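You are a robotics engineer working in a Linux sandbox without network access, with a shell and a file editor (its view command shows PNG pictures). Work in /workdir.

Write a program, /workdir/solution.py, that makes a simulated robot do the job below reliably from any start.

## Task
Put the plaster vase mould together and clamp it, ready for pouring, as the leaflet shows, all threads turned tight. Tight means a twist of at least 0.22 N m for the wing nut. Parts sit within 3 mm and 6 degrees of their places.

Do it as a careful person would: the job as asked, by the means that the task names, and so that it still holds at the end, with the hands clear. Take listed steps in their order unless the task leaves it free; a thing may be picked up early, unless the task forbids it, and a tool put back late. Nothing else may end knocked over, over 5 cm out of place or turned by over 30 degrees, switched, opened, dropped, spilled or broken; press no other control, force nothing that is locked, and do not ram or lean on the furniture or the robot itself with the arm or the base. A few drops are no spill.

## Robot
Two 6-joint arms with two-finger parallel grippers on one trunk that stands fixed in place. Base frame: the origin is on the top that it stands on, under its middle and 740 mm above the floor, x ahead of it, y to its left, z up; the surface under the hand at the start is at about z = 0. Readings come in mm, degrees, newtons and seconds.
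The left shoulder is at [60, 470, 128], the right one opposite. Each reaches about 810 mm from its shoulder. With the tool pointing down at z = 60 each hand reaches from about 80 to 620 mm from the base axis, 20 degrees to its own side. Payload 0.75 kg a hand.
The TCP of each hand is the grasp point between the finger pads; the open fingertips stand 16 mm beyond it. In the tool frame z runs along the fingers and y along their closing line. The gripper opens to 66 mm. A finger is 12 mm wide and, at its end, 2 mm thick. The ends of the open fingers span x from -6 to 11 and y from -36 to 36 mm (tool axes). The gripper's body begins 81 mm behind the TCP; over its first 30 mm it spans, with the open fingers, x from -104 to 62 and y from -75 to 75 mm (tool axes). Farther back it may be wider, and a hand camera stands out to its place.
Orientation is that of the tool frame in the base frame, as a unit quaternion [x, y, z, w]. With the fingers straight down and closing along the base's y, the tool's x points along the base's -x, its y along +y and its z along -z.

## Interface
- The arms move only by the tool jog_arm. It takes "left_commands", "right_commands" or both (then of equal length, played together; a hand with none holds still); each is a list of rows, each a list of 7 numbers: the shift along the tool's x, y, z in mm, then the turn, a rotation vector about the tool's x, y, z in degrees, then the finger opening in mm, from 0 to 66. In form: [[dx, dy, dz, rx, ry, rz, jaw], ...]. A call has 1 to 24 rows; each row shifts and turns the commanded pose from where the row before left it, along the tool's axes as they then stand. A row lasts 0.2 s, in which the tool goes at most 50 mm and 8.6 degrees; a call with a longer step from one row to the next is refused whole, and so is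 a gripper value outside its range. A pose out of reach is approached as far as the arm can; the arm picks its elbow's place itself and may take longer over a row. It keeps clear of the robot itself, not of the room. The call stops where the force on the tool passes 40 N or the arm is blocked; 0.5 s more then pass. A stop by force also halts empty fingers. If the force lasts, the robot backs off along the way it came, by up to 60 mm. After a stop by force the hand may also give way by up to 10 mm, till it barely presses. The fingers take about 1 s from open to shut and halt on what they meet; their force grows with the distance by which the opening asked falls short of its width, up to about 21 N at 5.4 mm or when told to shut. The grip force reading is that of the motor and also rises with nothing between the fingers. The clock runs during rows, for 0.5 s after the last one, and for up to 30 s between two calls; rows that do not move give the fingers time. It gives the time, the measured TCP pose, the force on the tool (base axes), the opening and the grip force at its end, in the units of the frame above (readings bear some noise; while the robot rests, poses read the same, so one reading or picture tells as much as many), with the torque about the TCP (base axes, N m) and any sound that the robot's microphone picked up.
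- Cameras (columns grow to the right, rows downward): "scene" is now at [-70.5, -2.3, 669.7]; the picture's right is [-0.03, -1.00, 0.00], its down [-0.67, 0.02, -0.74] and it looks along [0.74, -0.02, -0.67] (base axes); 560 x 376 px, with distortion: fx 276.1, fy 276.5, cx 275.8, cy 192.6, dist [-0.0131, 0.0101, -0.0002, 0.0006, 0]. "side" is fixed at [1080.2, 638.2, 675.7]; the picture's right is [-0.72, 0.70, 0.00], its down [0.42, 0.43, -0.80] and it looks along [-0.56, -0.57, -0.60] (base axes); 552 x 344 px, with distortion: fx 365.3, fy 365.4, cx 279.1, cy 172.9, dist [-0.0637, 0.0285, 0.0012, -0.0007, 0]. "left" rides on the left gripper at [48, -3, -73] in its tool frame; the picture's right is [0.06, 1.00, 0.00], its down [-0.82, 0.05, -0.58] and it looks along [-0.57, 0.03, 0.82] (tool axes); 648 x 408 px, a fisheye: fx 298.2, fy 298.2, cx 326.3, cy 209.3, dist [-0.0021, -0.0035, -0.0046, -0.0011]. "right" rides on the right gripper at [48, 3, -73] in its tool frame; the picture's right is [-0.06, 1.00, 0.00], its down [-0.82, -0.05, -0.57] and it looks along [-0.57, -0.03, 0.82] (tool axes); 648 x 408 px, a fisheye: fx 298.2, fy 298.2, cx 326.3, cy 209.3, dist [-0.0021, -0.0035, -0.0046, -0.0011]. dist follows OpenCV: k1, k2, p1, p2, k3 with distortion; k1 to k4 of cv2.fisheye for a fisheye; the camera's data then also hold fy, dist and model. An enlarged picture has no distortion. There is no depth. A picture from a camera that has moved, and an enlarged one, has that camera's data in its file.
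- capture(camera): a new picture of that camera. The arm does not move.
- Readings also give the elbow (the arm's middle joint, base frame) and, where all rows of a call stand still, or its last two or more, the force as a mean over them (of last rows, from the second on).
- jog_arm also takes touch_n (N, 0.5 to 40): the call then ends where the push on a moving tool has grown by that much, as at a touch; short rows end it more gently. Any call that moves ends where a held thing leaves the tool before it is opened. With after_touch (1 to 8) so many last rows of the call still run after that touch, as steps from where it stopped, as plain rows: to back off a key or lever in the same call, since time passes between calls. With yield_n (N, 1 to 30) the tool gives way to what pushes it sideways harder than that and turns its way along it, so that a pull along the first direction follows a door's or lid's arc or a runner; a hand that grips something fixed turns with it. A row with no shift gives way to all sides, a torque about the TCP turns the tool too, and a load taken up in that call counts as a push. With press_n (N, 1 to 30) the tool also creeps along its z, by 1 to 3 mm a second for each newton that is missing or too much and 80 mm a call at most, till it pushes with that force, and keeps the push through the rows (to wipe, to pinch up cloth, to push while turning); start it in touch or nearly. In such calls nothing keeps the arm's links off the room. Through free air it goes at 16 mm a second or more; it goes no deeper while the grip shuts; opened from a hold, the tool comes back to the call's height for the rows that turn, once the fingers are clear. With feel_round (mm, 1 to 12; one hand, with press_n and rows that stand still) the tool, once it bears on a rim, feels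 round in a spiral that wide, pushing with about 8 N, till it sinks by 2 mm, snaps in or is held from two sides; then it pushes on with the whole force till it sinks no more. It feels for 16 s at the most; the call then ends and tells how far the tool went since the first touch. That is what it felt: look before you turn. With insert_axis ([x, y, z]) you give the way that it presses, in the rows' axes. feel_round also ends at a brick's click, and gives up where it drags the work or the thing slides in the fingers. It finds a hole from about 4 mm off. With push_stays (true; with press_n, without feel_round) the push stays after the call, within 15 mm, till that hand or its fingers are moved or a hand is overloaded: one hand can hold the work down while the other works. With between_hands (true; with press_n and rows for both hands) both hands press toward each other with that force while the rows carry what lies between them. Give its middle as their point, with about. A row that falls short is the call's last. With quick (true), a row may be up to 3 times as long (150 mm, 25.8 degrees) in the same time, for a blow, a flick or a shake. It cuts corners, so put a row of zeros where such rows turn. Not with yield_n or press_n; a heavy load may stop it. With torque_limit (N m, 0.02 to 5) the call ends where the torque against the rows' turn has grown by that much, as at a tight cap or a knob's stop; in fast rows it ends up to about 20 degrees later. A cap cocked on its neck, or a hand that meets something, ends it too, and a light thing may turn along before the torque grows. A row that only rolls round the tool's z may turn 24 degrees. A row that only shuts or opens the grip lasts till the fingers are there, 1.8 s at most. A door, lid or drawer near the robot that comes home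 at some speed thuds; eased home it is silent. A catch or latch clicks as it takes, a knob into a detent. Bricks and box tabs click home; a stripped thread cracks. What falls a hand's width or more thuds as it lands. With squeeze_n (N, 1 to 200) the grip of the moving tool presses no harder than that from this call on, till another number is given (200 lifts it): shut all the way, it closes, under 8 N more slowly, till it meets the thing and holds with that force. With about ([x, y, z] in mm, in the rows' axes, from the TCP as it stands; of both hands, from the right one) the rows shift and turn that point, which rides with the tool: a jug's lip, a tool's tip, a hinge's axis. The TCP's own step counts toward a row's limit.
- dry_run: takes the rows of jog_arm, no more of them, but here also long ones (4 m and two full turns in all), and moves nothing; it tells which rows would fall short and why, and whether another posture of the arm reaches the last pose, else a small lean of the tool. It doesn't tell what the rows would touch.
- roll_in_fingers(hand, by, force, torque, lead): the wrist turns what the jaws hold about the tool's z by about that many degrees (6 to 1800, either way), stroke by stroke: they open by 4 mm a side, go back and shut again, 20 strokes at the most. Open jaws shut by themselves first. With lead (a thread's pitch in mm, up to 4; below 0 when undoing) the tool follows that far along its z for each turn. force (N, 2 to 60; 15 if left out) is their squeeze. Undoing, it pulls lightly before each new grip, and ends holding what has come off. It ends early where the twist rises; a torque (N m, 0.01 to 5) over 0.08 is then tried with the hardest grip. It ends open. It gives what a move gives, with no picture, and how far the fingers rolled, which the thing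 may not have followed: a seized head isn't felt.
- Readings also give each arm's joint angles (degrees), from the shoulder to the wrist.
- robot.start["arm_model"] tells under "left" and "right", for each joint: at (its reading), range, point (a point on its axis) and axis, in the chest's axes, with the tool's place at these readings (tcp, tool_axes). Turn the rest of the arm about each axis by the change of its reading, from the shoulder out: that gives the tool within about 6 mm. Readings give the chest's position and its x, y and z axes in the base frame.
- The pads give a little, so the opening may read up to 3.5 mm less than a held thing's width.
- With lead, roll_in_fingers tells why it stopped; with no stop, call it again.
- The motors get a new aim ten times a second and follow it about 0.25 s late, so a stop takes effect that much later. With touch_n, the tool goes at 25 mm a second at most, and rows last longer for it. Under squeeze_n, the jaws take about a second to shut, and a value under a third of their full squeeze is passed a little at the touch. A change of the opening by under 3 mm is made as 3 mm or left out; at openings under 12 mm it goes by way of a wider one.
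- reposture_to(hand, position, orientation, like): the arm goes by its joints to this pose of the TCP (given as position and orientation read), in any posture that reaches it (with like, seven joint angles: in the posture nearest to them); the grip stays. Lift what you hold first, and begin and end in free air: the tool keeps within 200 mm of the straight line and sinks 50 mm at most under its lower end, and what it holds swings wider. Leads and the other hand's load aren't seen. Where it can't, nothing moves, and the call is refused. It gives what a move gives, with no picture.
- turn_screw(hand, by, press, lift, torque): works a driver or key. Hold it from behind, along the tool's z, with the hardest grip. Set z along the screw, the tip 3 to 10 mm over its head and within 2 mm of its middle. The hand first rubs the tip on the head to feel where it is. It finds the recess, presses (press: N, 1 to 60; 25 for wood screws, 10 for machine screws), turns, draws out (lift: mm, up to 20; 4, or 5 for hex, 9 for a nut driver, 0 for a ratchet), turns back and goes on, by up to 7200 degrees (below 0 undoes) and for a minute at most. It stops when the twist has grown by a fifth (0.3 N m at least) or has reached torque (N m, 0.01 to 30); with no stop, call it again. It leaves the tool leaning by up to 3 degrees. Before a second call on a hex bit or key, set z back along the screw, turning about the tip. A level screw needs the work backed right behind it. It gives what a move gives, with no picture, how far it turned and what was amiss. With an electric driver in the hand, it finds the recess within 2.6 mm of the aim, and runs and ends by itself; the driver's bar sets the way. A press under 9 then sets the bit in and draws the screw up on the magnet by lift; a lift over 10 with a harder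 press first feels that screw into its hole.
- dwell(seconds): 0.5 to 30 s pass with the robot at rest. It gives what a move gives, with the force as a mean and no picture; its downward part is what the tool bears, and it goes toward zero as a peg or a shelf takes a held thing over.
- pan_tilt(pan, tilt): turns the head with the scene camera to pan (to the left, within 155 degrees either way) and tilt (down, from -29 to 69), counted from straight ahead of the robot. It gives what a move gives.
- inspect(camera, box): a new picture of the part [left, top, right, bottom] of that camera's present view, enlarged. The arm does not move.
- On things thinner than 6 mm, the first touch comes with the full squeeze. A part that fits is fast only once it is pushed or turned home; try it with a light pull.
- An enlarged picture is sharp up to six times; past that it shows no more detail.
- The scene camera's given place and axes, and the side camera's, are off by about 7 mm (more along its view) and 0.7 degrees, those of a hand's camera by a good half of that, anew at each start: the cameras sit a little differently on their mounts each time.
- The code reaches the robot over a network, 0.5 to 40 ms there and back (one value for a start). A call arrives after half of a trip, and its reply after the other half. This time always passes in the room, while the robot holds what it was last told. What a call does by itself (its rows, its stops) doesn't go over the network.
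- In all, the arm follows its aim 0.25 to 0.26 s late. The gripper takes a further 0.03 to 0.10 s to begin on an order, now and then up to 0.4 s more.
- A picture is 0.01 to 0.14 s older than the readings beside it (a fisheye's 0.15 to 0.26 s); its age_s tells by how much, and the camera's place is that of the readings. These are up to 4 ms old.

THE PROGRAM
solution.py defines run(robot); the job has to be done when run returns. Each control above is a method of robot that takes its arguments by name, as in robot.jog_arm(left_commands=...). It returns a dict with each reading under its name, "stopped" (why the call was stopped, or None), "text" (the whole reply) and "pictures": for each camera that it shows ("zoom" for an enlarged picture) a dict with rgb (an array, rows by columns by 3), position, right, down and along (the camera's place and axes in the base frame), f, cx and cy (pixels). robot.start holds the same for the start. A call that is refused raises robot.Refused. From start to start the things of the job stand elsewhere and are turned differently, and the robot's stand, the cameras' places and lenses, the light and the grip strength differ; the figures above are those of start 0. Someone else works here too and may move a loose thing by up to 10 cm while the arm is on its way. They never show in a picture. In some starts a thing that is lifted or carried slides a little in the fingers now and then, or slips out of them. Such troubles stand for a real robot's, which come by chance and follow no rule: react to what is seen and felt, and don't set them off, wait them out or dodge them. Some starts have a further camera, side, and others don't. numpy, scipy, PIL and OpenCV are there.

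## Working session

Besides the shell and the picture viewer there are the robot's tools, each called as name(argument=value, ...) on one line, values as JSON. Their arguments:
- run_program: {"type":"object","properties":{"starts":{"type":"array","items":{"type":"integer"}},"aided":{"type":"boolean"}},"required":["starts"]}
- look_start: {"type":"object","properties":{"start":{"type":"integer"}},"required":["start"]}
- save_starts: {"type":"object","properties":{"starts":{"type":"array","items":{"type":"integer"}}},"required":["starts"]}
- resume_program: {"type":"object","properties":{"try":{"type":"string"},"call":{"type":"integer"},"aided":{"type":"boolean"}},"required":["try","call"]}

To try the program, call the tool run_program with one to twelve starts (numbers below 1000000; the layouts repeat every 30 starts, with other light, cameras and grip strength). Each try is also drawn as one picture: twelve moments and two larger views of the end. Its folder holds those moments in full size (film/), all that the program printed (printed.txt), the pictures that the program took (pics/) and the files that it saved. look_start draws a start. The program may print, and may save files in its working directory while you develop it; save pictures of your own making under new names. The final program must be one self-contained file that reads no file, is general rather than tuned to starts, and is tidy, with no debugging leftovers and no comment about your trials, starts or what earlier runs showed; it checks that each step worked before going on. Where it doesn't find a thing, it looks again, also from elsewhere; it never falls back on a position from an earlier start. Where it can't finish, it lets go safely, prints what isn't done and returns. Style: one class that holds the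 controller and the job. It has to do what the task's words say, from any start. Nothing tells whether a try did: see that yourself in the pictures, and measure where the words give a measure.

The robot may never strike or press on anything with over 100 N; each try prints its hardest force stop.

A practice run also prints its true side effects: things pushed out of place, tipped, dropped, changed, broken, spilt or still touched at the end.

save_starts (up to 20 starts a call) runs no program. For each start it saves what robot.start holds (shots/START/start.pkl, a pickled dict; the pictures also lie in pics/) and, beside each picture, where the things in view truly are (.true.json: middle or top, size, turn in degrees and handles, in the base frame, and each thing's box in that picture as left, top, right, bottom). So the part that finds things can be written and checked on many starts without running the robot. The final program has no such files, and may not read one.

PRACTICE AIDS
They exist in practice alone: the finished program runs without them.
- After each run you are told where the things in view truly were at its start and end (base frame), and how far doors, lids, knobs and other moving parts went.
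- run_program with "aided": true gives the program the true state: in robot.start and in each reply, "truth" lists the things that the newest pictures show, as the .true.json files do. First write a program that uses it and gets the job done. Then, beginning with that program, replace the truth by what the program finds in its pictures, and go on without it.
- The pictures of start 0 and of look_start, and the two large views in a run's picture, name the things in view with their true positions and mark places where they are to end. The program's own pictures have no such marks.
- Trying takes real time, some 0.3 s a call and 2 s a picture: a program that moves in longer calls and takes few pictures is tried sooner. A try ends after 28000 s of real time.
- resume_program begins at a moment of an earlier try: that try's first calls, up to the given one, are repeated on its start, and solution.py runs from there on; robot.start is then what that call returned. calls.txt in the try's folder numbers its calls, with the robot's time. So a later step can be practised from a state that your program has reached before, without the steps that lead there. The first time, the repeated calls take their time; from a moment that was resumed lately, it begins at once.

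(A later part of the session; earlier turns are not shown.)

View /workdir/view/a.png

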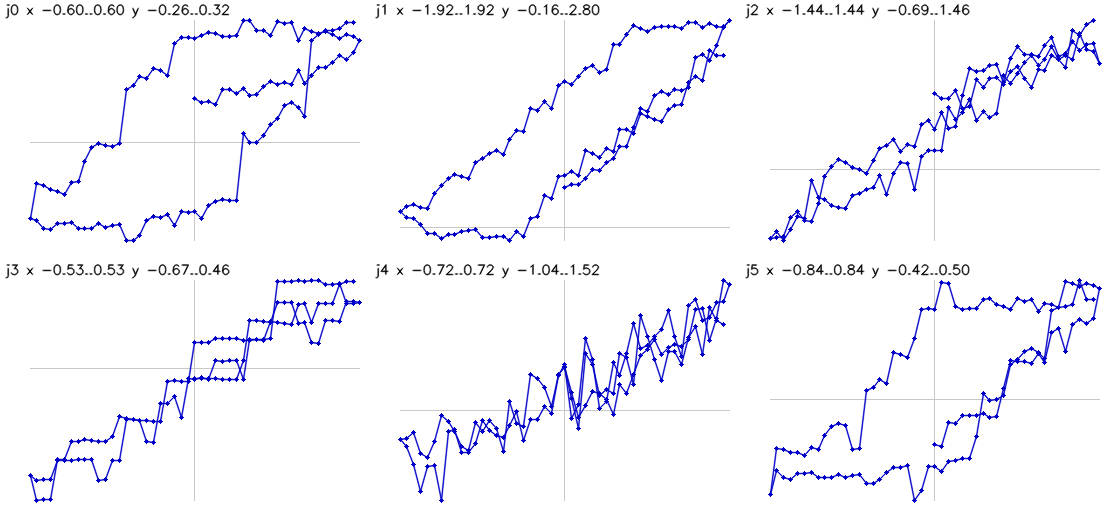

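```bash
cd /workdir && ls && wc -l src/*.py && cat src/00_head.py src/10_geom.py src/20_mesh.py src/25_models.py
```

```text
__pycache__
dev
found
pics
runs
shots
solution.py
src
start0
tools
view
   13 src/00_head.py
   77 src/10_geom.py
   61 src/20_mesh.py
  106 src/25_models.py
   94 src/30_arm.py
  210 src/40_vision.py
  153 src/45_find.py
  127 src/50_room.py
   59 src/52_grips.py
  165 src/55_plan.py
   53 src/57_calibration.py
  241 src/60_job.py
  154 src/62_handle.py
 1513 total
"""Puts the plaster vase mould together and clamps it, as the leaflet shows."""
from types import SimpleNamespace as Record

import cv2
import numpy as np
from numpy import radians as rad
from numpy.linalg import norm
from scipy.spatial import ConvexHull
from scipy.spatial.transform import Rotation

UP = np.array([0.0, 0.0, 1.0])


# ---------------------------------------------------------------- frames (mm, radians, 4 x 4 poses)

def rot(axis, angle):
    """Rotation matrix about an axis, given as 'x', 'y', 'z' or a unit vector."""
    if isinstance(axis, str):
        axis = np.eye(3)["xyz".index(axis)]
    return cv2.Rodrigues(np.asarray(axis, float) * angle)[0]


def pose(R=None, p=(0, 0, 0)):
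    T = np.eye(4)
    T[:3, 3] = p
    if R is not None:
        T[:3, :3] = R
    return T


def inv(T):
    return pose(T[:3, :3].T, -T[:3, :3].T @ T[:3, 3])


def apply(T, points):
    return np.asarray(points, float) @ T[:3, :3].T + T[:3, 3]


def unit(v):
    return v / np.maximum(norm(v, axis=-1, keepdims=True), 1e-9)


def rotvec(R):
    return Rotation.from_matrix(R).as_rotvec()


def nudged(T, d):
    """T shifted by d[:3] and turned about its own origin by d[3:], both in the outer axes."""
    return pose(cv2.Rodrigues(np.asarray(d[3:], float))[0] @ T[:3, :3], T[:3, 3] + d[:3])


def offset(T, origin):
    """The nudge that takes origin to T."""
    return np.r_[T[:3, 3] - origin[:3, 3], rotvec(T[:3, :3] @ origin[:3, :3].T)]


def shifted(T, shift):
    return pose(T[:3, :3], T[:3, 3] + shift)


def raised(T, height):
    return shifted(T, UP * height)


def yawed(angle, p=(0, 0, 0)):
    return pose(rot("z", angle), p)


def yaw_of(T):
    return np.arctan2(T[1, 0], T[0, 0])


def lean_of(T):
    """Angle between the pose's z and the vertical."""
    return np.arccos(np.clip(T[2, 2], -1, 1))


def wrapped(angle, period=2 * np.pi):
    return (angle + period / 2) % period - period / 2



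def between(first, last, part):
    return nudged(first, part * offset(last, first))


def steps_between(first, last, stride, turn):
    """How many steps of at most stride (mm) and turn (degrees) lead from one pose to another."""
    d = offset(last, first)
    return int(max(norm(d[:3]) / stride, norm(d[3:]) / rad(turn))) + 1

# ---------------------------------------------------------------- meshes

def loft(rings, caps=True):
    """Triangles that join equally long, anticlockwise rings of points, from the bottom up."""
    rings = np.asarray(rings, float)
    count, n = rings.shape[:2]
    faces = []
    for k in range(count - 1):
        for i in range(n):
            a, b = k * n + i, k * n + (i + 1) % n
            faces += [(a, b, b + n), (a, b + n, a + n)]
    for i in range(n // 2 - 1 if caps else 0):
        j, top = n - 1 - i, (count - 1) * n
        faces += [(i, j, i + 1), (i + 1, j, j - 1), (top + i, top + i + 1, top + j), (top + i + 1, top + j - 1, top + j)]
    return rings.reshape(-1, 3), np.array(faces)


def arc(radius, z, angles):
    return np.c_[radius * np.cos(angles), radius * np.sin(angles), np.full(len(angles), z)]


def lathe(profile, n=32, at=(0, 0, 0), caps=True):
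    """Body of revolution from (radius, z) pairs."""
    angles = np.arange(n) * 2 * np.pi / n
    return loft([arc(r, z, angles) + at for r, z in profile], caps)


def prism(outline, bottom, top):
    return loft([[(x, y, z) for x, y in outline] for z in (bottom, top)])


def block(low, high):
    return prism([(low[0], low[1]), (high[0], low[1]), (high[0], high[1]), (low[0], high[1])], low[2], high[2])


def placed(T, piece):
    return apply(T, piece[0]), piece[1]


def mesh(*pieces, plain=()):
    """Joins pieces to a mesh that knows its edges. Pieces in plain hide things but give no edges to fit."""
    every = [*pieces, *plain]
    starts = np.cumsum([0] + [len(points) for points, _ in every])
    points = np.vstack([points for points, _ in every])
    faces = np.vstack([faces + start for (_, faces), start in zip(every, starts)])
    corners = points[faces]
    normals = unit(np.cross(corners[:, 1] - corners[:, 0], corners[:, 2] - corners[:, 0]))
    beside = {}
    for k, face in enumerate(faces.tolist()):
        for a, b in zip(face, face[1:] + face[:1]):
            if a < starts[len(pieces)]:
                beside.setdefault((min(a, b), max(a, b)), []).append(k)
    edges = np.array(list(beside), int).reshape(-1, 2)
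    pairs = np.array([(k[0], k[-1]) for k in beside.values()], int).reshape(-1, 2)
    bend = np.sum(normals[pairs[:, 0]] * normals[pairs[:, 1]], axis=1)
    sharp = (bend < np.cos(rad(35))) | (pairs[:, 0] == pairs[:, 1])
    middle = (points.min(0) + points.max(0)) / 2
    return Record(points=points, faces=faces, normals=normals, edges=edges, pairs=pairs, sharp=sharp,
                  middle=middle, radius=norm(points - middle, axis=1).max())



# ---------------------------------------------------------------- the things (each with its origin on the mould's axis, z up)

BOARD_TOP, BOARD_HALF = 12.0, np.array([165.0, 420.0])
ROD_X, ROD_RADIUS, ROD_SHOULDER, ROD_TOP = 78.0, 6.8, 115.8, 138.2
DISC_TOP, SIDE_HEIGHT, LEDGE, COLLAR_HEIGHT, YOKE_HEIGHT = 28.2, 70.0, 32.0, 18.0, 10.0


def opening_at(x, y, z, radius, facing=1):
    """The rim of a hole in a level face."""
    return lathe([(radius + 0.1, z + 0.04 * facing), (radius, z + 0.05 * facing)][::facing], 16, (x, y, 0), caps=False)


def tube(inner, outer, height):
    return lathe([(inner, 0), (outer, 0), (outer, height), (inner, height), (inner, 0)], 40, caps=False)


def base_mesh():
    studs = [lathe([(5.35, DISC_TOP), (4.55, DISC_TOP + 2.6), (3, DISC_TOP + 5.6)], 10, (*at[:2], 0))
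             for at in arc(39, 0, rad([90 * k + s for k in range(4) for s in (-22, 22)]))]
    rods = [lathe(profile, 12, (x, 0, 0)) for x in (-ROD_X, ROD_X) for profile in
            ([(ROD_RADIUS, 8.7), (ROD_RADIUS, ROD_SHOULDER)], [(3.85, ROD_SHOULDER), (3.85, ROD_TOP - 1.2), (3.2, ROD_TOP)])]
    disc = lathe([(51, 8.7), (51, DISC_TOP - 1.7), (49.8, DISC_TOP)], 40)
    return mesh(block((-99.8, -64.8, 2.9), (99.8, 64.8, 8.7)), disc, lathe([(13.2, DISC_TOP + 1), (13.2, DISC_TOP + 2.6)], 20), *studs, *rods)


def side_mesh():
    across = np.linspace(-1, 1, 11)
    profile = ((0, 51, 21.2), (24, 51, 26.7), (LEDGE, 51, 27.4), (LEDGE + 0.01, 48, 27.4), (44, 48, 26),
               (67, 48, 22.3), (SIDE_HEIGHT, 46.1, 22.7))
    rings = [np.vstack([arc(outer, z, across * (np.pi / 4 - 0.34 / outer)), arc(inner, z, across * (0.34 / inner - np.pi / 4))])
             for z, outer, inner in profile]
    return mesh(loft(rings), lathe([(5.3, SIDE_HEIGHT), (3.2, SIDE_HEIGHT + 6)], 12, (35, 0, 0)),
                *[opening_at(36.5, y, 0, 6.2, -1) for y in (-14.5, 14.5)])


def nut_mesh():
    wing = prism([(8.5, 3.35), (18.7, 8), (20.6, 20.6), (13, 21.7), (6, 10.8), (7.2, 7.1)], -1.66, 1.66)
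    return mesh(lathe([(8.5, 0), (8.5, 11)], 20), opening_at(0, 0, 11, 4.3), opening_at(0, 0, 0, 4.3, -1),
                *[placed(pose(rot("z", a) @ rot("x", np.pi / 2)), wing) for a in (0, np.pi)])


def yoke_mesh():
    outline = [(-95, -14), (-87, -22), (87, -22), (95, -14), (95, 14), (87, 22), (-87, 22), (-95, 14)]
    return mesh(prism(outline, 0, YOKE_HEIGHT),
                *[opening_at(x, 0, YOKE_HEIGHT, r) for x, r in ((0, 11.8), (-ROD_X, 4.75), (ROD_X, 4.75))])


def fingers_mesh(opening):
    """The ends of the two fingers in the tool frame."""
    sections = ((-30, -18.07, 17.59, 4.62, 3.0, 22.55), (16, -1.26, 8.65, -0.1, -0.1, 1.53))
    body = mesh(*[loft([[(x, s * (opening / 2 + y), z) for x, y in ((low, a), (high, b), (high, out), (low, out))[::s]]
                        for z, low, high, a, b, out in sections]) for s in (1, -1)])
    real = body.points[body.edges][:, :, 2].max(1) > 0
    body.edges, body.pairs, body.sharp = body.edges[real], body.pairs[real], False
    return body


MESH = {
    "base": base_mesh(),
    "side": side_mesh(),
    "hoop": mesh(tube(48.8, 52, 16), block((-6.25, 51.5, 0), (6.25, 69, 16)), block((-6.25, -69, 0), (6.25, -51.5, 16))),
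    "collar": mesh(tube(20.6, 47, COLLAR_HEIGHT)),
    "yoke": yoke_mesh(),
    "nut": nut_mesh(),
    "funnel": mesh(lathe([(9, 0), (11, 0), (11, 14), (16, 18), (27, 40), (27, 54), (24, 54), (24, 40), (13, 18), (9, 14), (9, 0)],
                         28, caps=False)),
    "board": mesh(block((*-BOARD_HALF, BOARD_TOP - 0.1), (*BOARD_HALF, BOARD_TOP))),
    "fittings": mesh(block((-64, 321, BOARD_TOP), (-16, 369, 32)), opening_at(-40, 345, 32, 11.8),
                     *[lathe([(3, BOARD_TOP), (3, 18)], 8, (-50, y, 0)) for y in (180, 255)],
                     *[block((-151, y - 5, BOARD_TOP), (-99, y + 5, 24)) for y in (215, 325)]),
    "leaflet": mesh(loft([[(x, -210, z), (x, 210, z), (x - 3.5, 210, z - 2), (x - 3.5, -210, z - 2)]
                          for x, z in ((96.5, 3), (-54.5, 265))])),
}
COUNT = {"base": 1, "funnel": 1, "hoop": 1, "yoke": 1, "collar": 1, "side": 4, "nut": 2}

# For each part: the height and the turns at which it sits in the mould, and the lift that takes it over what is there.
COLLAR_SEAT = DISC_TOP + SIDE_HEIGHT
YOKE_SEAT = COLLAR_SEAT + COLLAR_HEIGHT
SEAT = {"side": (DISC_TOP, range(0, 360, 90), 85), "hoop": (DISC_TOP + LEDGE, (0, 180), 95),
        "collar": (COLLAR_SEAT, range(0, 360, 90), 50), "yoke": (YOKE_SEAT, (0, 180), 35),
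        "nut": (ROD_TOP, range(0, 360, 20), 15), "funnel": (YOKE_SEAT - 4, range(0, 360, 30), 45)}
TRAIL = 180.0
# The way into a seat, in the seat's axes: where the part is checked, and where it starts straight down.
APPROACH = {"side": ((12, 0, 16), (1, 0, 9)), "hoop": ((0, 0, 50), (0, 0, 41)), "collar": ((0, 0, 18), (0, 0, 9)),
            "yoke": ((0, 0, 35), (0, 0, 28)), "nut": ((0, 0, 10), (0, 0, 3)), "funnel": ((0, 0, 26), (0, 0, 17))}

# The turn about its own axis after which a thing looks the same, and the ways in which it can lie.
PERIOD = {"base": 180, "side": 360, "hoop": 180, "collar": 90, "yoke": 180, "nut": 180, "funnel": 0}
UPRIGHT, OVERTURNED = np.eye(3), rot("x", np.pi)
RESTS = {
    "base": [UPRIGHT], "hoop": [UPRIGHT], "collar": [UPRIGHT], "yoke": [UPRIGHT, rot("x", np.pi / 2)],
    "side": [UPRIGHT] + [rot("y", np.pi / 2) @ rot("z", rad(a)) for a in (180, 0, 45, -45)],
    "nut": [UPRIGHT, OVERTURNED] + [rot("x", rad(a)) @ rot("z", rad(b)) for a, b in ((70, 0), (90, -15), (90, 15), (120, 0))],
    "funnel": [UPRIGHT, OVERTURNED, rot("y", rad(90)), rot("y", rad(70))],
}

# Colours against the board's grey: ranges of log(red / green), log(green / blue) and log(green).
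PLASTER = ((-0.08, 0.1), (-0.08, 0.12), (0.36, 9))
TINT = {
    "base": ((-9, -0.05), (-9, -0.06), (-1.2, 0.2)), "side": PLASTER, "collar": PLASTER, "leaflet": PLASTER,
    "board": ((-9, 0.08), (-9, 0.1), (-0.55, 0.36)),
    "hoop": ((0.6, 9), (-0.2, 0.3), (-9, 9)), "yoke": ((0.21, 0.36), (0.15, 0.33), (-0.6, -0.1)),
    "funnel": ((0.1, 0.6), (1.05, 9), (-9, 9)), "nut": ((0.08, 0.36), (0.45, 1.05), (-9, 9)),
}
```

```bash
cd /workdir && cat src/30_arm.py src/60_job.py
```

```text
# ---------------------------------------------------------------- the arms' kinematics

HANDS = ("left", "right")
SHOULDER = {"left": np.array([59.9, 469.9, 128.0]), "right": np.array([59.9, -470.1, 128.0])}
UPPER_ARM, FOREARM, WRIST = np.array([59.55, 0.0, 300.0]), 300.0, 199.7
JOINT_SIGNS = {"left": np.array([-1, 1, 1, -1, 1, -1]), "right": np.ones(6)}
DOWNWARD = np.diag([-1.0, 1.0, -1.0])
JOINT_LOW, JOINT_HIGH, FULL_SPAN = rad([-165, -95, 8, -165, 16, -165]), rad([165, 68, 170, 165, 123, 165]), 596.0


def turns(axis, angles):
    """Poses that turn about the axis 0, 1 or 2 by an array of angles."""
    angles = np.asarray(angles, float)
    T = np.tile(np.eye(4), (*angles.shape, 1, 1))
    i, j = (axis + 1) % 3, (axis + 2) % 3
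    T[..., i, i] = T[..., j, j] = np.cos(angles)
    T[..., j, i], T[..., i, j] = np.sin(angles), -np.sin(angles)
    return T


def links(hand, q):
    """Poses of the elbow, the wrist and the tool at the joint angles q."""
    elbow = pose(None, SHOULDER[hand]) @ turns(2, q[0]) @ turns(1, q[1]) @ pose(None, UPPER_ARM)
    wrist = elbow @ turns(1, q[2] - np.pi / 2) @ pose(None, (FOREARM, 0, 0))
    tool = wrist @ turns(0, q[3]) @ turns(1, q[4]) @ turns(0, q[5]) @ pose(None, (WRIST, 0, 0)) @ turns(1, np.pi / 2)
    return elbow, wrist, tool


def tool_at(hand, q):
    return links(hand, q)[2]


def joints_for(hand, T):
    """Joint angles for one tool pose or an array of them, with the arm stretched where it is too short."""
    wrist = T[..., :3, 3] - T[..., :3, 2] * WRIST - SHOULDER[hand]
    upper, bend = norm(UPPER_ARM), np.arctan2(UPPER_ARM[0], UPPER_ARM[2])
    span = np.clip(norm(wrist, axis=-1), 30, upper + FOREARM - 1e-6)
    waist = np.arctan2(wrist[..., 1], wrist[..., 0])
    shoulder = (np.arctan2(norm(wrist[..., :2], axis=-1), wrist[..., 2]) - bend
                - np.arccos((upper ** 2 + span ** 2 - FOREARM ** 2) / (2 * upper * span)))
    elbow = np.pi + bend - np.arccos((upper ** 2 + FOREARM ** 2 - span ** 2) / (2 * upper * FOREARM))
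    M = turns(1, np.pi / 2 - shoulder - elbow) @ turns(2, -waist) @ T @ turns(1, -np.pi / 2)
    return np.stack([waist, shoulder, elbow, np.arctan2(M[..., 1, 0], -M[..., 2, 0]),
                     np.arccos(np.clip(M[..., 0, 0], -1, 1)), np.arctan2(M[..., 0, 1], M[..., 0, 2])], axis=-1)


def pointing(hand, p, roll=0.0, tilt=0.0):
    """A tool pose at p, tilted away from the shoulder; at no roll the camera is on the shoulder's side."""
    away = np.arctan2(*(p - SHOULDER[hand])[1::-1])
    return pose(rot("z", away) @ rot("y", -tilt) @ DOWNWARD @ rot("z", roll), p)


def read_joints(reading, hand):
    """Joint angles from a reading: the orientation from its joints, the place from its finer TCP position."""
    q = rad(np.delete(reading[hand + "_joint angles"], 2)) * JOINT_SIGNS[hand]
    return joints_for(hand, pose(tool_at(hand, q)[:3, :3], reading[hand + "_position"]))


def true_links(arm, q):
    """Where the elbow, the wrist and the tool of a calibrated arm truly are when its joints read q."""
    return [arm.stand @ T for T in links(arm.hand, (q + arm.zeros).T)]


def true_joints(arm, T):
    return joints_for(arm.hand, inv(arm.stand) @ T) - arm.zeros


def span_of(arm, T):
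    """Distance from the shoulder to the wrist."""
    return norm(T[..., :3, 3] - WRIST * T[..., :3, 2] - apply(arm.stand, SHOULDER[arm.hand]), axis=-1)


def within_reach(arm, T):
    """Tool poses, leant about their own points as far as the arm's length asks."""
    out = T[..., :3, 3] - apply(arm.stand, SHOULDER[arm.hand])
    far, ahead = norm(out, axis=-1, keepdims=True), T[..., :3, 2]
    most = np.arccos(np.clip((far ** 2 + WRIST ** 2 - (FULL_SPAN - 0.5) ** 2) / (2 * far * WRIST), -1, 1))
    excess = np.arccos(np.clip(np.sum(ahead * out / far, axis=-1, keepdims=True), -1, 1)) - most
    leant = T.copy()
    leant[..., :3, :3] = Rotation.from_rotvec(unit(np.cross(ahead, out)) * np.maximum(excess, 0)).as_matrix() @ T[..., :3, :3]
    return leant


def backed(T, distance):
    """A tool pose drawn back along its fingers."""
    return T @ pose(None, (0, 0, -distance))


def sag(hand, q):
    """How far the soft joints come to rest from their command under the arm's weight."""
    _, wrist, tool = (norm(T[:2, 3] - SHOULDER[hand][:2]) for T in links(hand, q))
    return rad([0, 0.1 + 0.002 * tool, 0.5, 0, 0.002 * (tool - wrist), 0])


# ---------------------------------------------------------------- the job

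class Trouble(Exception):
    """A step has not gone as it should."""


class MouldJob:
    """Drives the two arms and puts the mould together."""

    DEAD_BAND = rad([0.25, 0.8, 0.6, 0.22, 0.3, 0.35])
    NOTICEABLE = rad([0.035, 0.035, 0.045, 0.1, 0.08, 0.2])
    ORDER = ["side"] * 4 + ["hoop", "collar", "yoke", "nut", "nut", "funnel"]

    def __init__(self, robot):
        self.robot = robot
        self.arms = [Record(hand=hand, zeros=np.zeros(6), stand=np.eye(4), errors=None, load=None, grip=None, jaw=60.0,
                            way=np.zeros(6), band=self.DEAD_BAND.copy(), drift=np.zeros(6)) for hand in HANDS]
        self.lenses = {name: Record(f=picture["f"], centre=np.array([picture["cx"], picture["cy"]]), size=np.array(picture["rgb"].shape[1::-1]))
                       for name, picture in robot.start["pictures"].items()}
        self.fixtures, self.loose, self.seated = [], [], []
        self.board = self.base = self.scene = None
        self.note(robot.start)

    # ------------------------------------------------------------ moving

    def note(self, reply):
        for arm in self.arms:
            if arm.hand + "_position" in reply:
                arm.q, arm.opening = read_joints(reply, arm.hand), reply[arm.hand + "_opening"]
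                arm.moment = np.array(reply[arm.hand + "_moment"])
        return reply

    def call(self, control, **arguments):
        return self.note(getattr(self.robot, control)(**arguments))

    def tool(self, arm):
        return true_links(arm, arm.q)[2]

    def take_charge(self, arm):
        """Makes the arm's present pose its commanded one."""
        arm.aim = tool_at(arm.hand, arm.q)
        self.call("reposture_to", hand=arm.hand, position=arm.aim[:3, 3].tolist(),
                  orientation=Rotation.from_matrix(arm.aim[:3, :3]).as_quat().tolist())
        arm.wanted, arm.way = arm.q.copy(), np.zeros(6)

    def rows_to(self, arm, q):
        """Rows that bring the soft joints to rest at q: each is led by its friction and held up against its sag."""
        moving = np.abs(q - arm.wanted) > self.NOTICEABLE
        arm.way[moving], arm.wanted[moving] = np.sign(q - arm.wanted)[moving], q[moving]
        aim = tool_at(arm.hand, arm.wanted - sag(arm.hand, arm.wanted) + arm.drift + arm.way * arm.band)
        poses = [between(arm.aim, aim, part) for part in np.linspace(0, 1, steps_between(arm.aim, aim, 48, 8.4) + 1)]
        steps, arm.aim = [inv(a) @ b for a, b in zip(poses, poses[1:])], aim
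        return [[*step[:3, 3].tolist(), *np.degrees(rotvec(step[:3, :3])).tolist(), arm.jaw] for step in steps]

    def jog(self, arm, rows, **options):
        """Plays rows; gives the reason if they were stopped."""
        for k in range(0, len(rows), 24):
            stopped = self.call("jog_arm", **{arm.hand + "_commands": rows[k:k + 24]}, **options)["stopped"]
            if stopped:
                arm.aim, arm.wanted, arm.way = tool_at(arm.hand, arm.q), arm.q.copy(), np.zeros(6)
                return stopped
        return None

    def follow(self, arm, path, free=True):
        """Goes through postures. In free air, what is missing at the end corrects the lead of the joints that moved."""
        start = arm.wanted.copy()
        stopped = self.jog(arm, [row for q in [*path, path[-1]] for row in self.rows_to(arm, q)])
        if stopped:
            raise Trouble(f"the {arm.hand} arm was stopped: {stopped}")
        if free:
            short = np.clip(arm.wanted - arm.q, -0.02, 0.02) * (arm.wanted != start)
            band = np.clip(arm.band + 0.25 * arm.way * short, 0.4 * self.DEAD_BAND, 2 * self.DEAD_BAND)
            arm.drift += short - arm.way * (band - arm.band)
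            arm.band, arm.wanted = band, arm.wanted - short

    def glide(self, arm, *goals, stride=8, free=True):
        """Takes the tool along straight lines."""
        path, here = [arm.wanted], true_links(arm, arm.wanted)[2]
        for goal in goals:
            path, here = [*path, *line(arm, here, goal, path[-1], stride)], goal
        self.follow(arm, path[1:], free)

    def settle(self, arm, goal, within=0.8, point=(3, 0, 10), stride=8):
        """Glides to a pose and corrects till a point of the tool is there."""
        for _ in range(5):
            self.glide(arm, goal, stride=stride)
            if norm(apply(self.tool(arm), point) - apply(goal, point)) < within:
                break

    def travel(self, arm, goal):
        """Takes the tool over everything to a pose."""
        self.follow(arm, route(arm, within_reach(arm, goal), self.ground(arm.load), 0 if arm.errors is not None else 30))

    def set_jaw(self, arm, opening, **options):
        arm.jaw = float(opening)
        self.jog(arm, [[0, 0, 0, 0, 0, 0, arm.jaw]] * 2, **options)

    def park(self, arm):
        """Takes an arm out of the head camera's view."""
        goal = pointing(arm.hand, np.array([300, np.sign(SHOULDER[arm.hand][1]) * 640, 230]))
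        if norm(tool_at(arm.hand, arm.q)[:3, 3] - goal[:3, 3]) > 60:
            if self.board is None:
                self.follow(arm, np.linspace(arm.q, joints_for(arm.hand, goal), 20)[1:])
            else:
                self.travel(arm, goal)

    # ------------------------------------------------------------ looking

    def things(self, *without):
        every = [*self.fixtures, *([self.base] if self.base else []), *self.seated, *self.loose]
        return [thing for thing in every if not any(thing is other for other in without)]

    def ground(self, *without):
        return terrain(self.things(*without))

    def bodies(self, *without):
        """What may hide a thing."""
        return [(MESH[thing.kind], thing.pose) for thing in self.things(*without) if thing.kind != "board"]

    def mould(self):
        """The mesh of the base with the parts that sit on it."""
        return mesh(*[placed(inv(self.base.pose) @ thing.pose, (MESH[thing.kind].points, MESH[thing.kind].faces))
                      for thing in (self.base, *self.seated)])

    def move_base(self, T):
        for thing in self.seated:
            thing.pose = T @ inv(self.base.pose) @ thing.pose
        self.base.pose = T

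    def overview(self):
        """The table as the head's camera sees it, put together from enlarged pictures."""
        for arm in self.arms:
            self.park(arm)
        if self.scene is None:
            self.call("pan_tilt", pan=0, tilt=52)
            whole = view_of(self.call("capture", camera="scene")["pictures"]["scene"])
            corners = project(whole, np.array([(x, y, z) for x in (170, 680) for y in (-570, 560) for z in (0, 90)]))
            low, high, tile = np.maximum(corners.min(0), 0), np.minimum(corners.max(0), whole.size), np.array([140, 94])
            xs, ys = map(np.linspace, low, high - tile, np.ceil((high - low - 6) / (tile - 6)).astype(int))
            self.scene = Record(pose=whole.pose, boxes=[[int(x), int(y), int(x + tile[0]), int(y + tile[1])] for x in xs for y in ys])
        view = view_of(stitched([self.call("inspect", camera="scene", box=box)["pictures"]["zoom"] for box in self.scene.boxes]))
        view.pose = self.scene.pose
        view.grey = np.median(view.rgb[patch(view, (330, -280, 11), (580, 280, 12)) > 0], axis=0)
        return view

    def find_fixtures(self, view):
        """Finds the board, which also levels the camera, and the leaflet."""
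        guesses = [yawed(0, (455, y, 0)) for y in range(-150, 151, 50)]
        board = wide_fit(view, "board", guesses, (20, 20, 12, 0.02, 0.02, 0.03)).pose
        lever = np.eye(6)
        lever[:3, 3:] = np.cross(np.eye(3), board[:3, 3] - view.pose[:3, 3]).T
        doubt, H = np.diag(np.square([7, 7, 7, 0.012, 0.012, 0.012])), lever[2:5]
        tilt = offset(yawed(yaw_of(board), (*board[:2, 3], 0)), board)[2:5]
        camera = nudged(view.pose, doubt @ H.T @ np.linalg.solve(H @ doubt @ H.T + np.diag(np.square([0.3, 5e-4, 5e-4])), tilt))
        board = camera @ inv(view.pose) @ board
        view.pose = self.scene.pose = camera
        self.board = yawed(yaw_of(board), (*board[:2, 3], 0))
        guesses = [yawed(rad(a), (x, y, 0)) for a in (-3, 0, 3) for x in range(140, 201, 10) for y in range(-180, 181, 60)]
        leaflet = wide_fit(view, "leaflet", guesses, (10, 20, 0.5, 0.002, 0.002, 0.03)).pose
        self.fixtures = [Record(kind="board", pose=self.board), Record(kind="fittings", pose=self.board), Record(kind="leaflet", pose=leaflet)]

    def survey(self):
        """Brings the places of all loose things up to date from the head's camera."""
        view = self.overview()
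        if self.board is None:
            self.find_fixtures(view)
        eye, fittings = view.pose[:3, 3], self.fixtures[1]
        for thing in list(self.loose):
            found = locate(view, thing.kind, [thing.pose], 8, self.bodies(thing, fittings), 0.1, 1)
            if found.score < SEEN and found.share > 0.25:
                self.loose = [other for other in self.loose if other is not thing]
            elif found.score > SEEN and norm(offset(found.pose, thing.pose)[:3]) > 8:
                thing.pose = grounded(eye, thing.kind, found.pose, self.board)
        for kind, count in COUNT.items():
            missing = count - sum(thing.kind == kind for thing in self.things())
            others = self.bodies(*[fittings] * (kind in ("yoke", "funnel")))
            for T in search(view, kind, missing, self.board, others) if missing else []:
                thing = Record(kind=kind, pose=grounded(eye, kind, T, self.board))
                if kind == "base":
                    self.base = thing
                else:
                    self.loose.append(thing)

    def look(self, arm, points):
        """A picture of some points from the hand's camera."""
        camera, lens = camera_at(arm, arm.q), self.lenses[arm.hand]
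        seen = apply(inv(camera), points)
        pixels = lens.centre + lens.f * unit(seen[:, :2]) * np.arctan2(norm(seen[:, :2], axis=1), seen[:, 2])[:, None]
        most = np.minimum(lens.f * np.array([0.8, 0.64]), lens.size / 2 - 8)
        low, high = np.clip([pixels.min(0) - 12, pixels.max(0) + 12], lens.centre - most, lens.centre + most)
        half = np.clip((high - low) / 2, lens.f * np.arctan(65 / norm(seen, axis=1).mean()), most)
        middle = np.clip((low + high) / 2, lens.centre - most + half, lens.centre + most - half)
        low, high = middle - half, middle + half
        view = view_of(self.call("inspect", camera=arm.hand, box=np.r_[low, high].astype(int).tolist())["pictures"]["zoom"])
        view.pose, view.blockers = camera, [(hand_mesh(arm.opening), self.tool(arm))]
        return view

    def look_at(self, arm, thing, margin):
        corners = np.array([(x, y, 0) for x in (-margin, margin) for y in (-margin, margin)])
        return self.look(arm, (apply(thing.pose, MESH[thing.kind].points)[:, None] + corners).reshape(-1, 3))

    def measure_mount(self, arm):
        """Finds where the hand's camera sits, from how it sees the fingers."""
        self.set_jaw(arm, 40)
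        lens = self.lenses[arm.hand]
        box = np.r_[lens.centre - lens.f * np.array([0.59, 0.27]), lens.centre + lens.f * np.array([0.59, 0.48])]
        view = view_of(self.call("inspect", camera=arm.hand, box=box.astype(int).tolist())["pictures"]["zoom"])
        view.pose = inv(tool_at(arm.hand, arm.q)) @ view.pose
        fingers = fingers_mesh(arm.opening)
        guesses = slide(around(view, np.zeros(3), 45, 2), fingers, [raised(np.eye(4), z) for z in range(-12, 13, 4)], 20, keep=3)
        best = max((fit([view], fingers, T, (8, 8, 10, 0.002, 0.002, 0.006), spans=(30, 20, 12, 8, 5, 3), prior=np.eye(4))
                    for T in guesses), key=lambda found: found.score)
        arm.mount = arm.plain_mount = inv(best.pose) @ view.pose if best.score > SEEN else view.pose

    def calibrate(self, arm):
        """Learns the errors of an arm's readings by looking at the base from the most telling postures."""
        base, sightings, arm.jaw = self.base.pose, [], 66.0
        errors, doubt = solve_errors(arm, sightings, base)
        options = list(viewpoints(arm, apply(base, (0, 0, 45)), (230, 360), self.ground()))

        def news(q):
            J = sight_error(arm, errors, q, inv(camera_at(arm, q)) @ base, base)[1]
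            return np.linalg.slogdet(SIGHT_NOISE + J @ doubt @ J.T)[1] - 0.15 * np.abs(q - arm.q).sum()

        for _ in range(min(9, len(options))):
            self.travel(arm, true_links(arm, options.pop(np.argmax([news(q) for q in options])))[2])
            self.call("dwell", seconds=0.5)
            reach = (50, 30, 15)[min(len(sightings), 2)]
            view = self.look_at(arm, self.base, 0.6 * reach)
            guesses = [raised(base, z * reach) @ yawed(rad(a)) for z in (-0.4, 0, 0.4) for a in (-5, 0, 5)]
            found = locate(view, "base", guesses, reach, self.bodies(self.base), 0.1, 5)
            if found.score > SEEN:
                sightings.append((arm.q, inv(view.pose) @ found.pose, np.linalg.inv(found.certainty) + SIGHT_NOISE))
                errors, doubt = solve_errors(arm, sightings, base)
                vars(arm).update(vars(with_errors(arm, errors)))
            if len(sightings) == 5:
                arm.errors = errors
                return
        raise Trouble(f"the {arm.hand} hand's camera doesn't find the base")
```

```bash
cd /workdir && cat src/62_handle.py dev/base.py dev/t6.py tools/mk.sh
```

```text
    def find_near(self, arm, thing, reach):
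        """Corrects a loose thing's pose from the hand's camera; gives the pose as that camera sees it."""
        view = self.look_at(arm, thing, reach)
        middle = pose(None, apply(thing.pose, MESH[thing.kind].middle))
        turn = {"nut": 15, "side": 7}.get(thing.kind, 3)
        guesses = [middle @ yawed(rad(a), (0, 0, z)) @ inv(middle) @ thing.pose for z in (-4, 0, 4) for a in (-turn, 0, turn)]
        tilt = 0.2 if thing.kind == "nut" else 0.03
        found = locate(view, thing.kind, guesses, reach, self.bodies(thing, self.fixtures[1]), tilt)
        if found.score < NEAR_SEEN:
            raise Trouble(f"the {thing.kind} isn't where it was")
        thing.pose = grounded(view.pose[:3, 3], thing.kind, found.pose, self.board)
        return found.pose

    def find_held(self, arm, view):
        """Finds how the thing in a hand lies between the fingers."""
        thing, tool = arm.load, self.tool(arm)
        pads, others = tool @ pose(None, (3, 0, 10)), self.bodies(thing)
        expected, best = tool @ inv(arm.grip.tool), Record(score=0.0)
        for slip, turn in ((0, 0), (3, 0), (0, 8), (0, -8), (6, 0), (0, 18), (0, -18), (0, 30), (0, -30), (0, 45), (0, -45)):
            guess = pads @ pose(rot("y", rad(turn)), (0, 0, slip)) @ inv(pads) @ expected
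            best = max(best, track(view, MESH[thing.kind], guess, (3, 3, 3, 0.08, 0.08, 0.08), others), key=lambda found: found.score)
            if best.score > 0.65:
                break
        if best.score < NEAR_SEEN:
            raise Trouble(f"the {thing.kind} isn't seen in the hand")
        thing.pose, arm.grip.tool = best.pose, inv(best.pose) @ tool

    def held_points(self, arm):
        return apply(self.tool(arm) @ inv(arm.grip.tool), MESH[arm.load.kind].points)

    def find_mould(self, view):
        """The base's pose as a hand's camera sees it."""
        others = self.bodies(self.base, *self.seated)
        found = track(view, self.mould(), self.base.pose, (3, 3, 2, 0.008, 0.008, 0.02), others, 500)
        if found.score < NEAR_SEEN:
            raise Trouble("the mould isn't where it was")
        return found.pose

    def check_over_mould(self, arm):
        """Measures the thing in the hand and the mould in one picture; gives the base's pose."""
        self.call("dwell", seconds=0.5)
        view = self.look(arm, np.vstack([self.held_points(arm), apply(self.base.pose, MESH["base"].points)]))
        self.find_held(arm, view)
        return self.find_mould(view)

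    # ------------------------------------------------------------ handling

    def reach_for(self, thing, choose):
        """Brings a hand over a thing, as the move that choose gives asks; gives the move and the tool's pose for the grip."""
        move = None
        for _ in range(4):
            move = move or choose()
            if move is None:
                raise Trouble(f"no hand can take the {thing.kind} where it has to go")
            arm, before = move.arm, thing.pose
            for other in self.arms:
                if other is not arm:
                    self.park(other)
            arm.jaw = 66.0
            self.travel(arm, backed(thing.pose @ move.grip.tool, STAND_OFF))
            self.call("dwell", seconds=0.5)
            seen = self.find_near(arm, thing, 20)
            tools, ground = np.array([before, thing.pose]) @ move.grip.tool, self.ground(thing)
            costs = strain(arm, tools) + room_costs(arm, tools, move.grip.opening, ground)
            if not costs[1] < costs[0] + 2.5:
                move = None
            elif norm(offset(tools[1], tools[0]) * (1, 1, 1, 50, 50, 50)) < 20:
                return move, seen @ move.grip.tool
        raise Trouble(f"the {thing.kind} can't be taken")

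    def grasp(self, arm, goal, grip):
        arm.jaw = float(grip.opening)
        self.settle(arm, backed(goal, 22), 1.5)
        self.settle(arm, goal, 1.2, stride=6)
        self.set_jaw(arm, 0)
        if not -4.5 < arm.opening - grip.width < 4 or arm.opening < 0.8:
            self.let_go(arm, grip.opening)
            raise Trouble("the fingers have not closed on the thing")

    def pick(self, thing, goals):
        """Lifts a thing with the hand and the grip that suit its way to the goals."""
        move, goal = self.reach_for(thing, lambda: next_move(self.arms, thing.kind, thing.pose, goals, self.ground(thing), self.board))
        arm = move.arm
        self.grasp(arm, goal, move.grip)
        arm.load, arm.grip = thing, move.grip
        self.glide(arm, raised(goal, 25), stride=6, free=False)
        self.call("dwell", seconds=0.5)
        self.find_held(arm, self.look(arm, self.held_points(arm)))
        return arm

    def let_go(self, arm, opening):
        """Eases off, opens the fingers and draws back."""
        arm.wanted, arm.way = arm.q.copy(), np.zeros(6)
        self.follow(arm, [arm.wanted.copy()], free=False)
        self.set_jaw(arm, opening)
        arm.load = None
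        self.glide(arm, backed(self.tool(arm), STAND_OFF))

    def set_down(self, arm, target):
        """Puts what a hand holds on the board."""
        thing = arm.load
        self.travel(arm, raised(target, 25) @ arm.grip.tool)
        self.call("dwell", seconds=0.5)
        self.find_held(arm, self.look(arm, self.held_points(arm)))
        self.settle(arm, raised(target, 7) @ arm.grip.tool, 1.5)
        self.glide(arm, raised(target, -3.5) @ arm.grip.tool, stride=3, free=False)
        thing.pose = target
        self.let_go(arm, arm.grip.opening)

    def seat(self, arm, target):
        """Lowers the part in a hand into its seat and checks that it sits there."""
        thing, place = arm.load, inv(self.base.pose) @ target
        hover, entry = (place @ pose(None, shift) for shift in APPROACH[thing.kind])
        self.travel(arm, self.base.pose @ hover @ arm.grip.tool)
        for _ in range(4):
            base = self.check_over_mould(arm)
            point = apply(inv(arm.grip.tool), MESH[thing.kind].middle * (1, 1, 0))
            self.settle(arm, base @ entry @ arm.grip.tool, 0.8, point, 4)
            self.glide(arm, raised(base @ place, -4) @ arm.grip.tool, stride=3, free=False)
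            base = self.check_over_mould(arm)
            if misfit(thing.kind, thing.pose, base @ place) < 1:
                break
            self.glide(arm, base @ entry @ arm.grip.tool, base @ hover @ arm.grip.tool, stride=4)
        else:
            raise Trouble(f"the {thing.kind} doesn't go into its seat")
        self.let_go(arm, arm.grip.opening)
        self.call("dwell", seconds=0.5)
        view = self.look(arm, np.vstack([apply(thing.pose, MESH[thing.kind].points), apply(base, MESH["base"].points)]))
        base = self.find_mould(view)
        found = track(view, MESH[thing.kind], base @ place, (2, 2, 2, 0.04, 0.04, 0.04), self.bodies(thing))
        if found.score < NEAR_SEEN or misfit(thing.kind, found.pose, base @ place) > 1:
            raise Trouble(f"the {thing.kind} doesn't sit right")
        thing.pose = self.base.pose @ place
        self.loose = [other for other in self.loose if other is not thing]
        self.seated.append(thing)

    def fit_part(self, kind):
        """Takes the handiest loose part of a kind into the mould, by way of the board if need be."""
        goals = seats_for(kind, self.base.pose, self.seated)
        moves = [(next_move(self.arms, kind, thing.pose, goals, self.ground(thing), self.board), thing)
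                 for thing in self.loose if thing.kind == kind]
        if not any(move for move, _ in moves):
            raise Trouble(f"no {kind} is within reach")
        thing = min((pair for pair in moves if pair[0]), key=lambda pair: pair[0].cost)[1]
        for _ in range(6):
            arm = self.pick(thing, goals)
            move = next_move(self.arms, kind, thing.pose, goals, self.ground(thing), self.board, arm)
            if move is None:
                raise Trouble(f"the {kind} lies badly in the hand")
            if move.last:
                return self.seat(arm, move.target)
            self.set_down(arm, move.target)
        raise Trouble(f"the {kind} doesn't come right")


import pickle, time, base64, io
np.set_printoptions(precision=1, suppress=True, linewidth=200)
SHOTS=[0]; VERBOSE=False
def deg(d): return np.r_[d[:3],np.degrees(d[3:])]
_fit=fit; _locate=locate
def shot(view,items,name):
    im=np.clip(view.rgb,0,255).astype(np.uint8)[...,::-1].copy()
    for b,T,others in items:
        e=edge_points(view,b,T,others,400)
        for p,o in zip(project(view,apply(T,e.points)),e.outline):
            cv2.circle(im,tuple(int(round(x*16)) for x in p),14,(0,255,0) if o else (255,0,255),-1,cv2.LINE_AA,4)
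    cv2.imwrite(f'{name}.jpg',im,[cv2.IMWRITE_JPEG_QUALITY,88])
def traced(name,show=lambda *a,**k:''):
    old=getattr(MouldJob,name)
    def new(self,*a,**k):
        print(f'[{self.clock:.0f}] {name}',*[x.hand if hasattr(x,'hand') else x.kind if hasattr(x,'kind') else x if isinstance(x,(str,int)) else '' for x in a],flush=True)
        return old(self,*a,**k)
    setattr(MouldJob,name,new)
_note=MouldJob.note
def note(self,reply):
    self.clock=reply.get('clock',getattr(self,'clock',0)); self.calls=getattr(self,'calls',-1)+1; self.reply=reply
    if reply.get('stopped'): print('   STOPPED',reply['stopped'])
    for k in reply:
        if 'sound' in k or 'heard' in k:
            if reply[k]: print('   SOUND',reply[k])
    if 'truth' in reply: self.truth=reply['truth']
    return _note(self,reply)
MouldJob.note=note
_look=MouldJob.look
def look(self,arm,points):
    v=_look(self,arm,points); SHOTS[0]+=1; v.n=SHOTS[0]; v.items=[]
    pickle.dump(dict(pic=self.reply['pictures']['zoom'],pose=v.pose,tool=self.tool(arm),opening=arm.opening,things=[(t.kind,t.pose) for t in self.things()],truth=getattr(self,'truth',None)),open(f'v{v.n:03d}.pkl','wb'))
    return v
MouldJob.look=look
def logged(view,body,T0,r,others):
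    if hasattr(view,'n'):
        kind=next((k for k,m in MESH.items() if m is body),'mould')
        print(f'   v{view.n} {kind} score {r.score:.2f} share {r.share:.2f} moved {deg(offset(r.pose,T0))}',flush=True)
        view.items=[i for i in view.items if i[0] is not body]+[(body,r.pose,others)]; shot(view,view.items,f'v{view.n:03d}')
DEPTH=[0]
def locate(view,kind,guesses,reach,others=(),*a,**k):
    DEPTH[0]+=1; r=_locate(view,kind,guesses,reach,others,*a,**k); DEPTH[0]-=1
    logged(view,MESH[kind],guesses[len(guesses)//2],r,others); return r
def checkpoint(job,name):
    pickle.dump({k:v for k,v in vars(job).items() if k not in('robot','reply','truth')},open(f'cp_{name}.pkl','wb')); print(f'CHECKPOINT {name} call {job.calls}')
def restore(job,blob):
    vars(job).update(pickle.loads(base64.b64decode(blob))); job.note(job.robot.start); job.calls-=1
_track=track
def track(view,body,T,spread,others,*a,**k):
    r=_track(view,body,T,spread,others,*a,**k); logged(view,body,T,r,others); return r
_misfit=misfit
def misfit(kind,T,seat):
    m=_misfit(kind,T,seat); M=pose(None,MESH[kind].middle); print(f'   misfit {m:.2f}',deg(offset(inv(seat@M)@T@M,np.eye(4)))); return m
_settle=MouldJob.settle
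def settle(self,arm,goal,within=0.8,point=(3,0,10),stride=8):
    c=self.calls; _settle(self,arm,goal,within,point,stride); print(f'   settle {self.calls-c} calls, left',apply(self.tool(arm),point)-apply(goal,point))
MouldJob.settle=settle
_setjaw=MouldJob.set_jaw
def set_jaw(self,arm,o,**k):
    _setjaw(self,arm,o,**k)
    if o==0: print('   closed',arm.opening,self.reply[arm.hand+'_grasp_force'])
MouldJob.set_jaw=set_jaw
_next=next_move
def next_move(arms,kind,start,*a):
    t=time.time(); m=_next(arms,kind,start,*a)
    if len(a)<4 and m and time.time()-t<3 and not VERBOSE: return m
    print('   plan',kind,m and f'{m.arm.hand} cost {m.cost:.1f} n{m.count} lean {np.degrees(np.pi-lean_of(start@m.grip.tool)):.0f}/{np.degrees(np.pi-lean_of(m.target@m.grip.tool)):.0f} w{m.grip.width:.0f} at {m.grip.tool[:3,3]} to {m.target[:3,3]}',f'{time.time()-t:.1f}s'); return m
def begin(robot):
    job=MouldJob(robot)
    if 'BLOB' in globals():
        restore(job,BLOB); return job
    for arm in job.arms: job.take_charge(arm)
    job.survey()
    for arm in job.arms:
        job.measure_mount(arm); job.calibrate(arm); job.park(arm)
    checkpoint(job,'cal'); return job
def true_of(job,word,near):
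    c=[t for t in job.truth if t['name'].endswith(word)]
    t=min(c,key=lambda t:norm(np.array(t['centre'])-near)) if c else None
    return t and (t['centre'],t['yaw'],t.get('tilt'))
for n in ('survey','calibrate','seat','set_down','grasp','let_go'): traced(n)
def run(robot):
    job=begin(robot)
    for k in range(len(job.seated),4):
        job.fit_part(job.ORDER[k]); checkpoint(job,k)
cd /workdir; cat src/*.py dev/base.py > solution.py
if [ -n "$2" ]; then echo "BLOB='$(base64 -w0 $2)'" >> solution.py; fi
cat dev/$1.py >> solution.py; python3 -m py_compile solution.py
```

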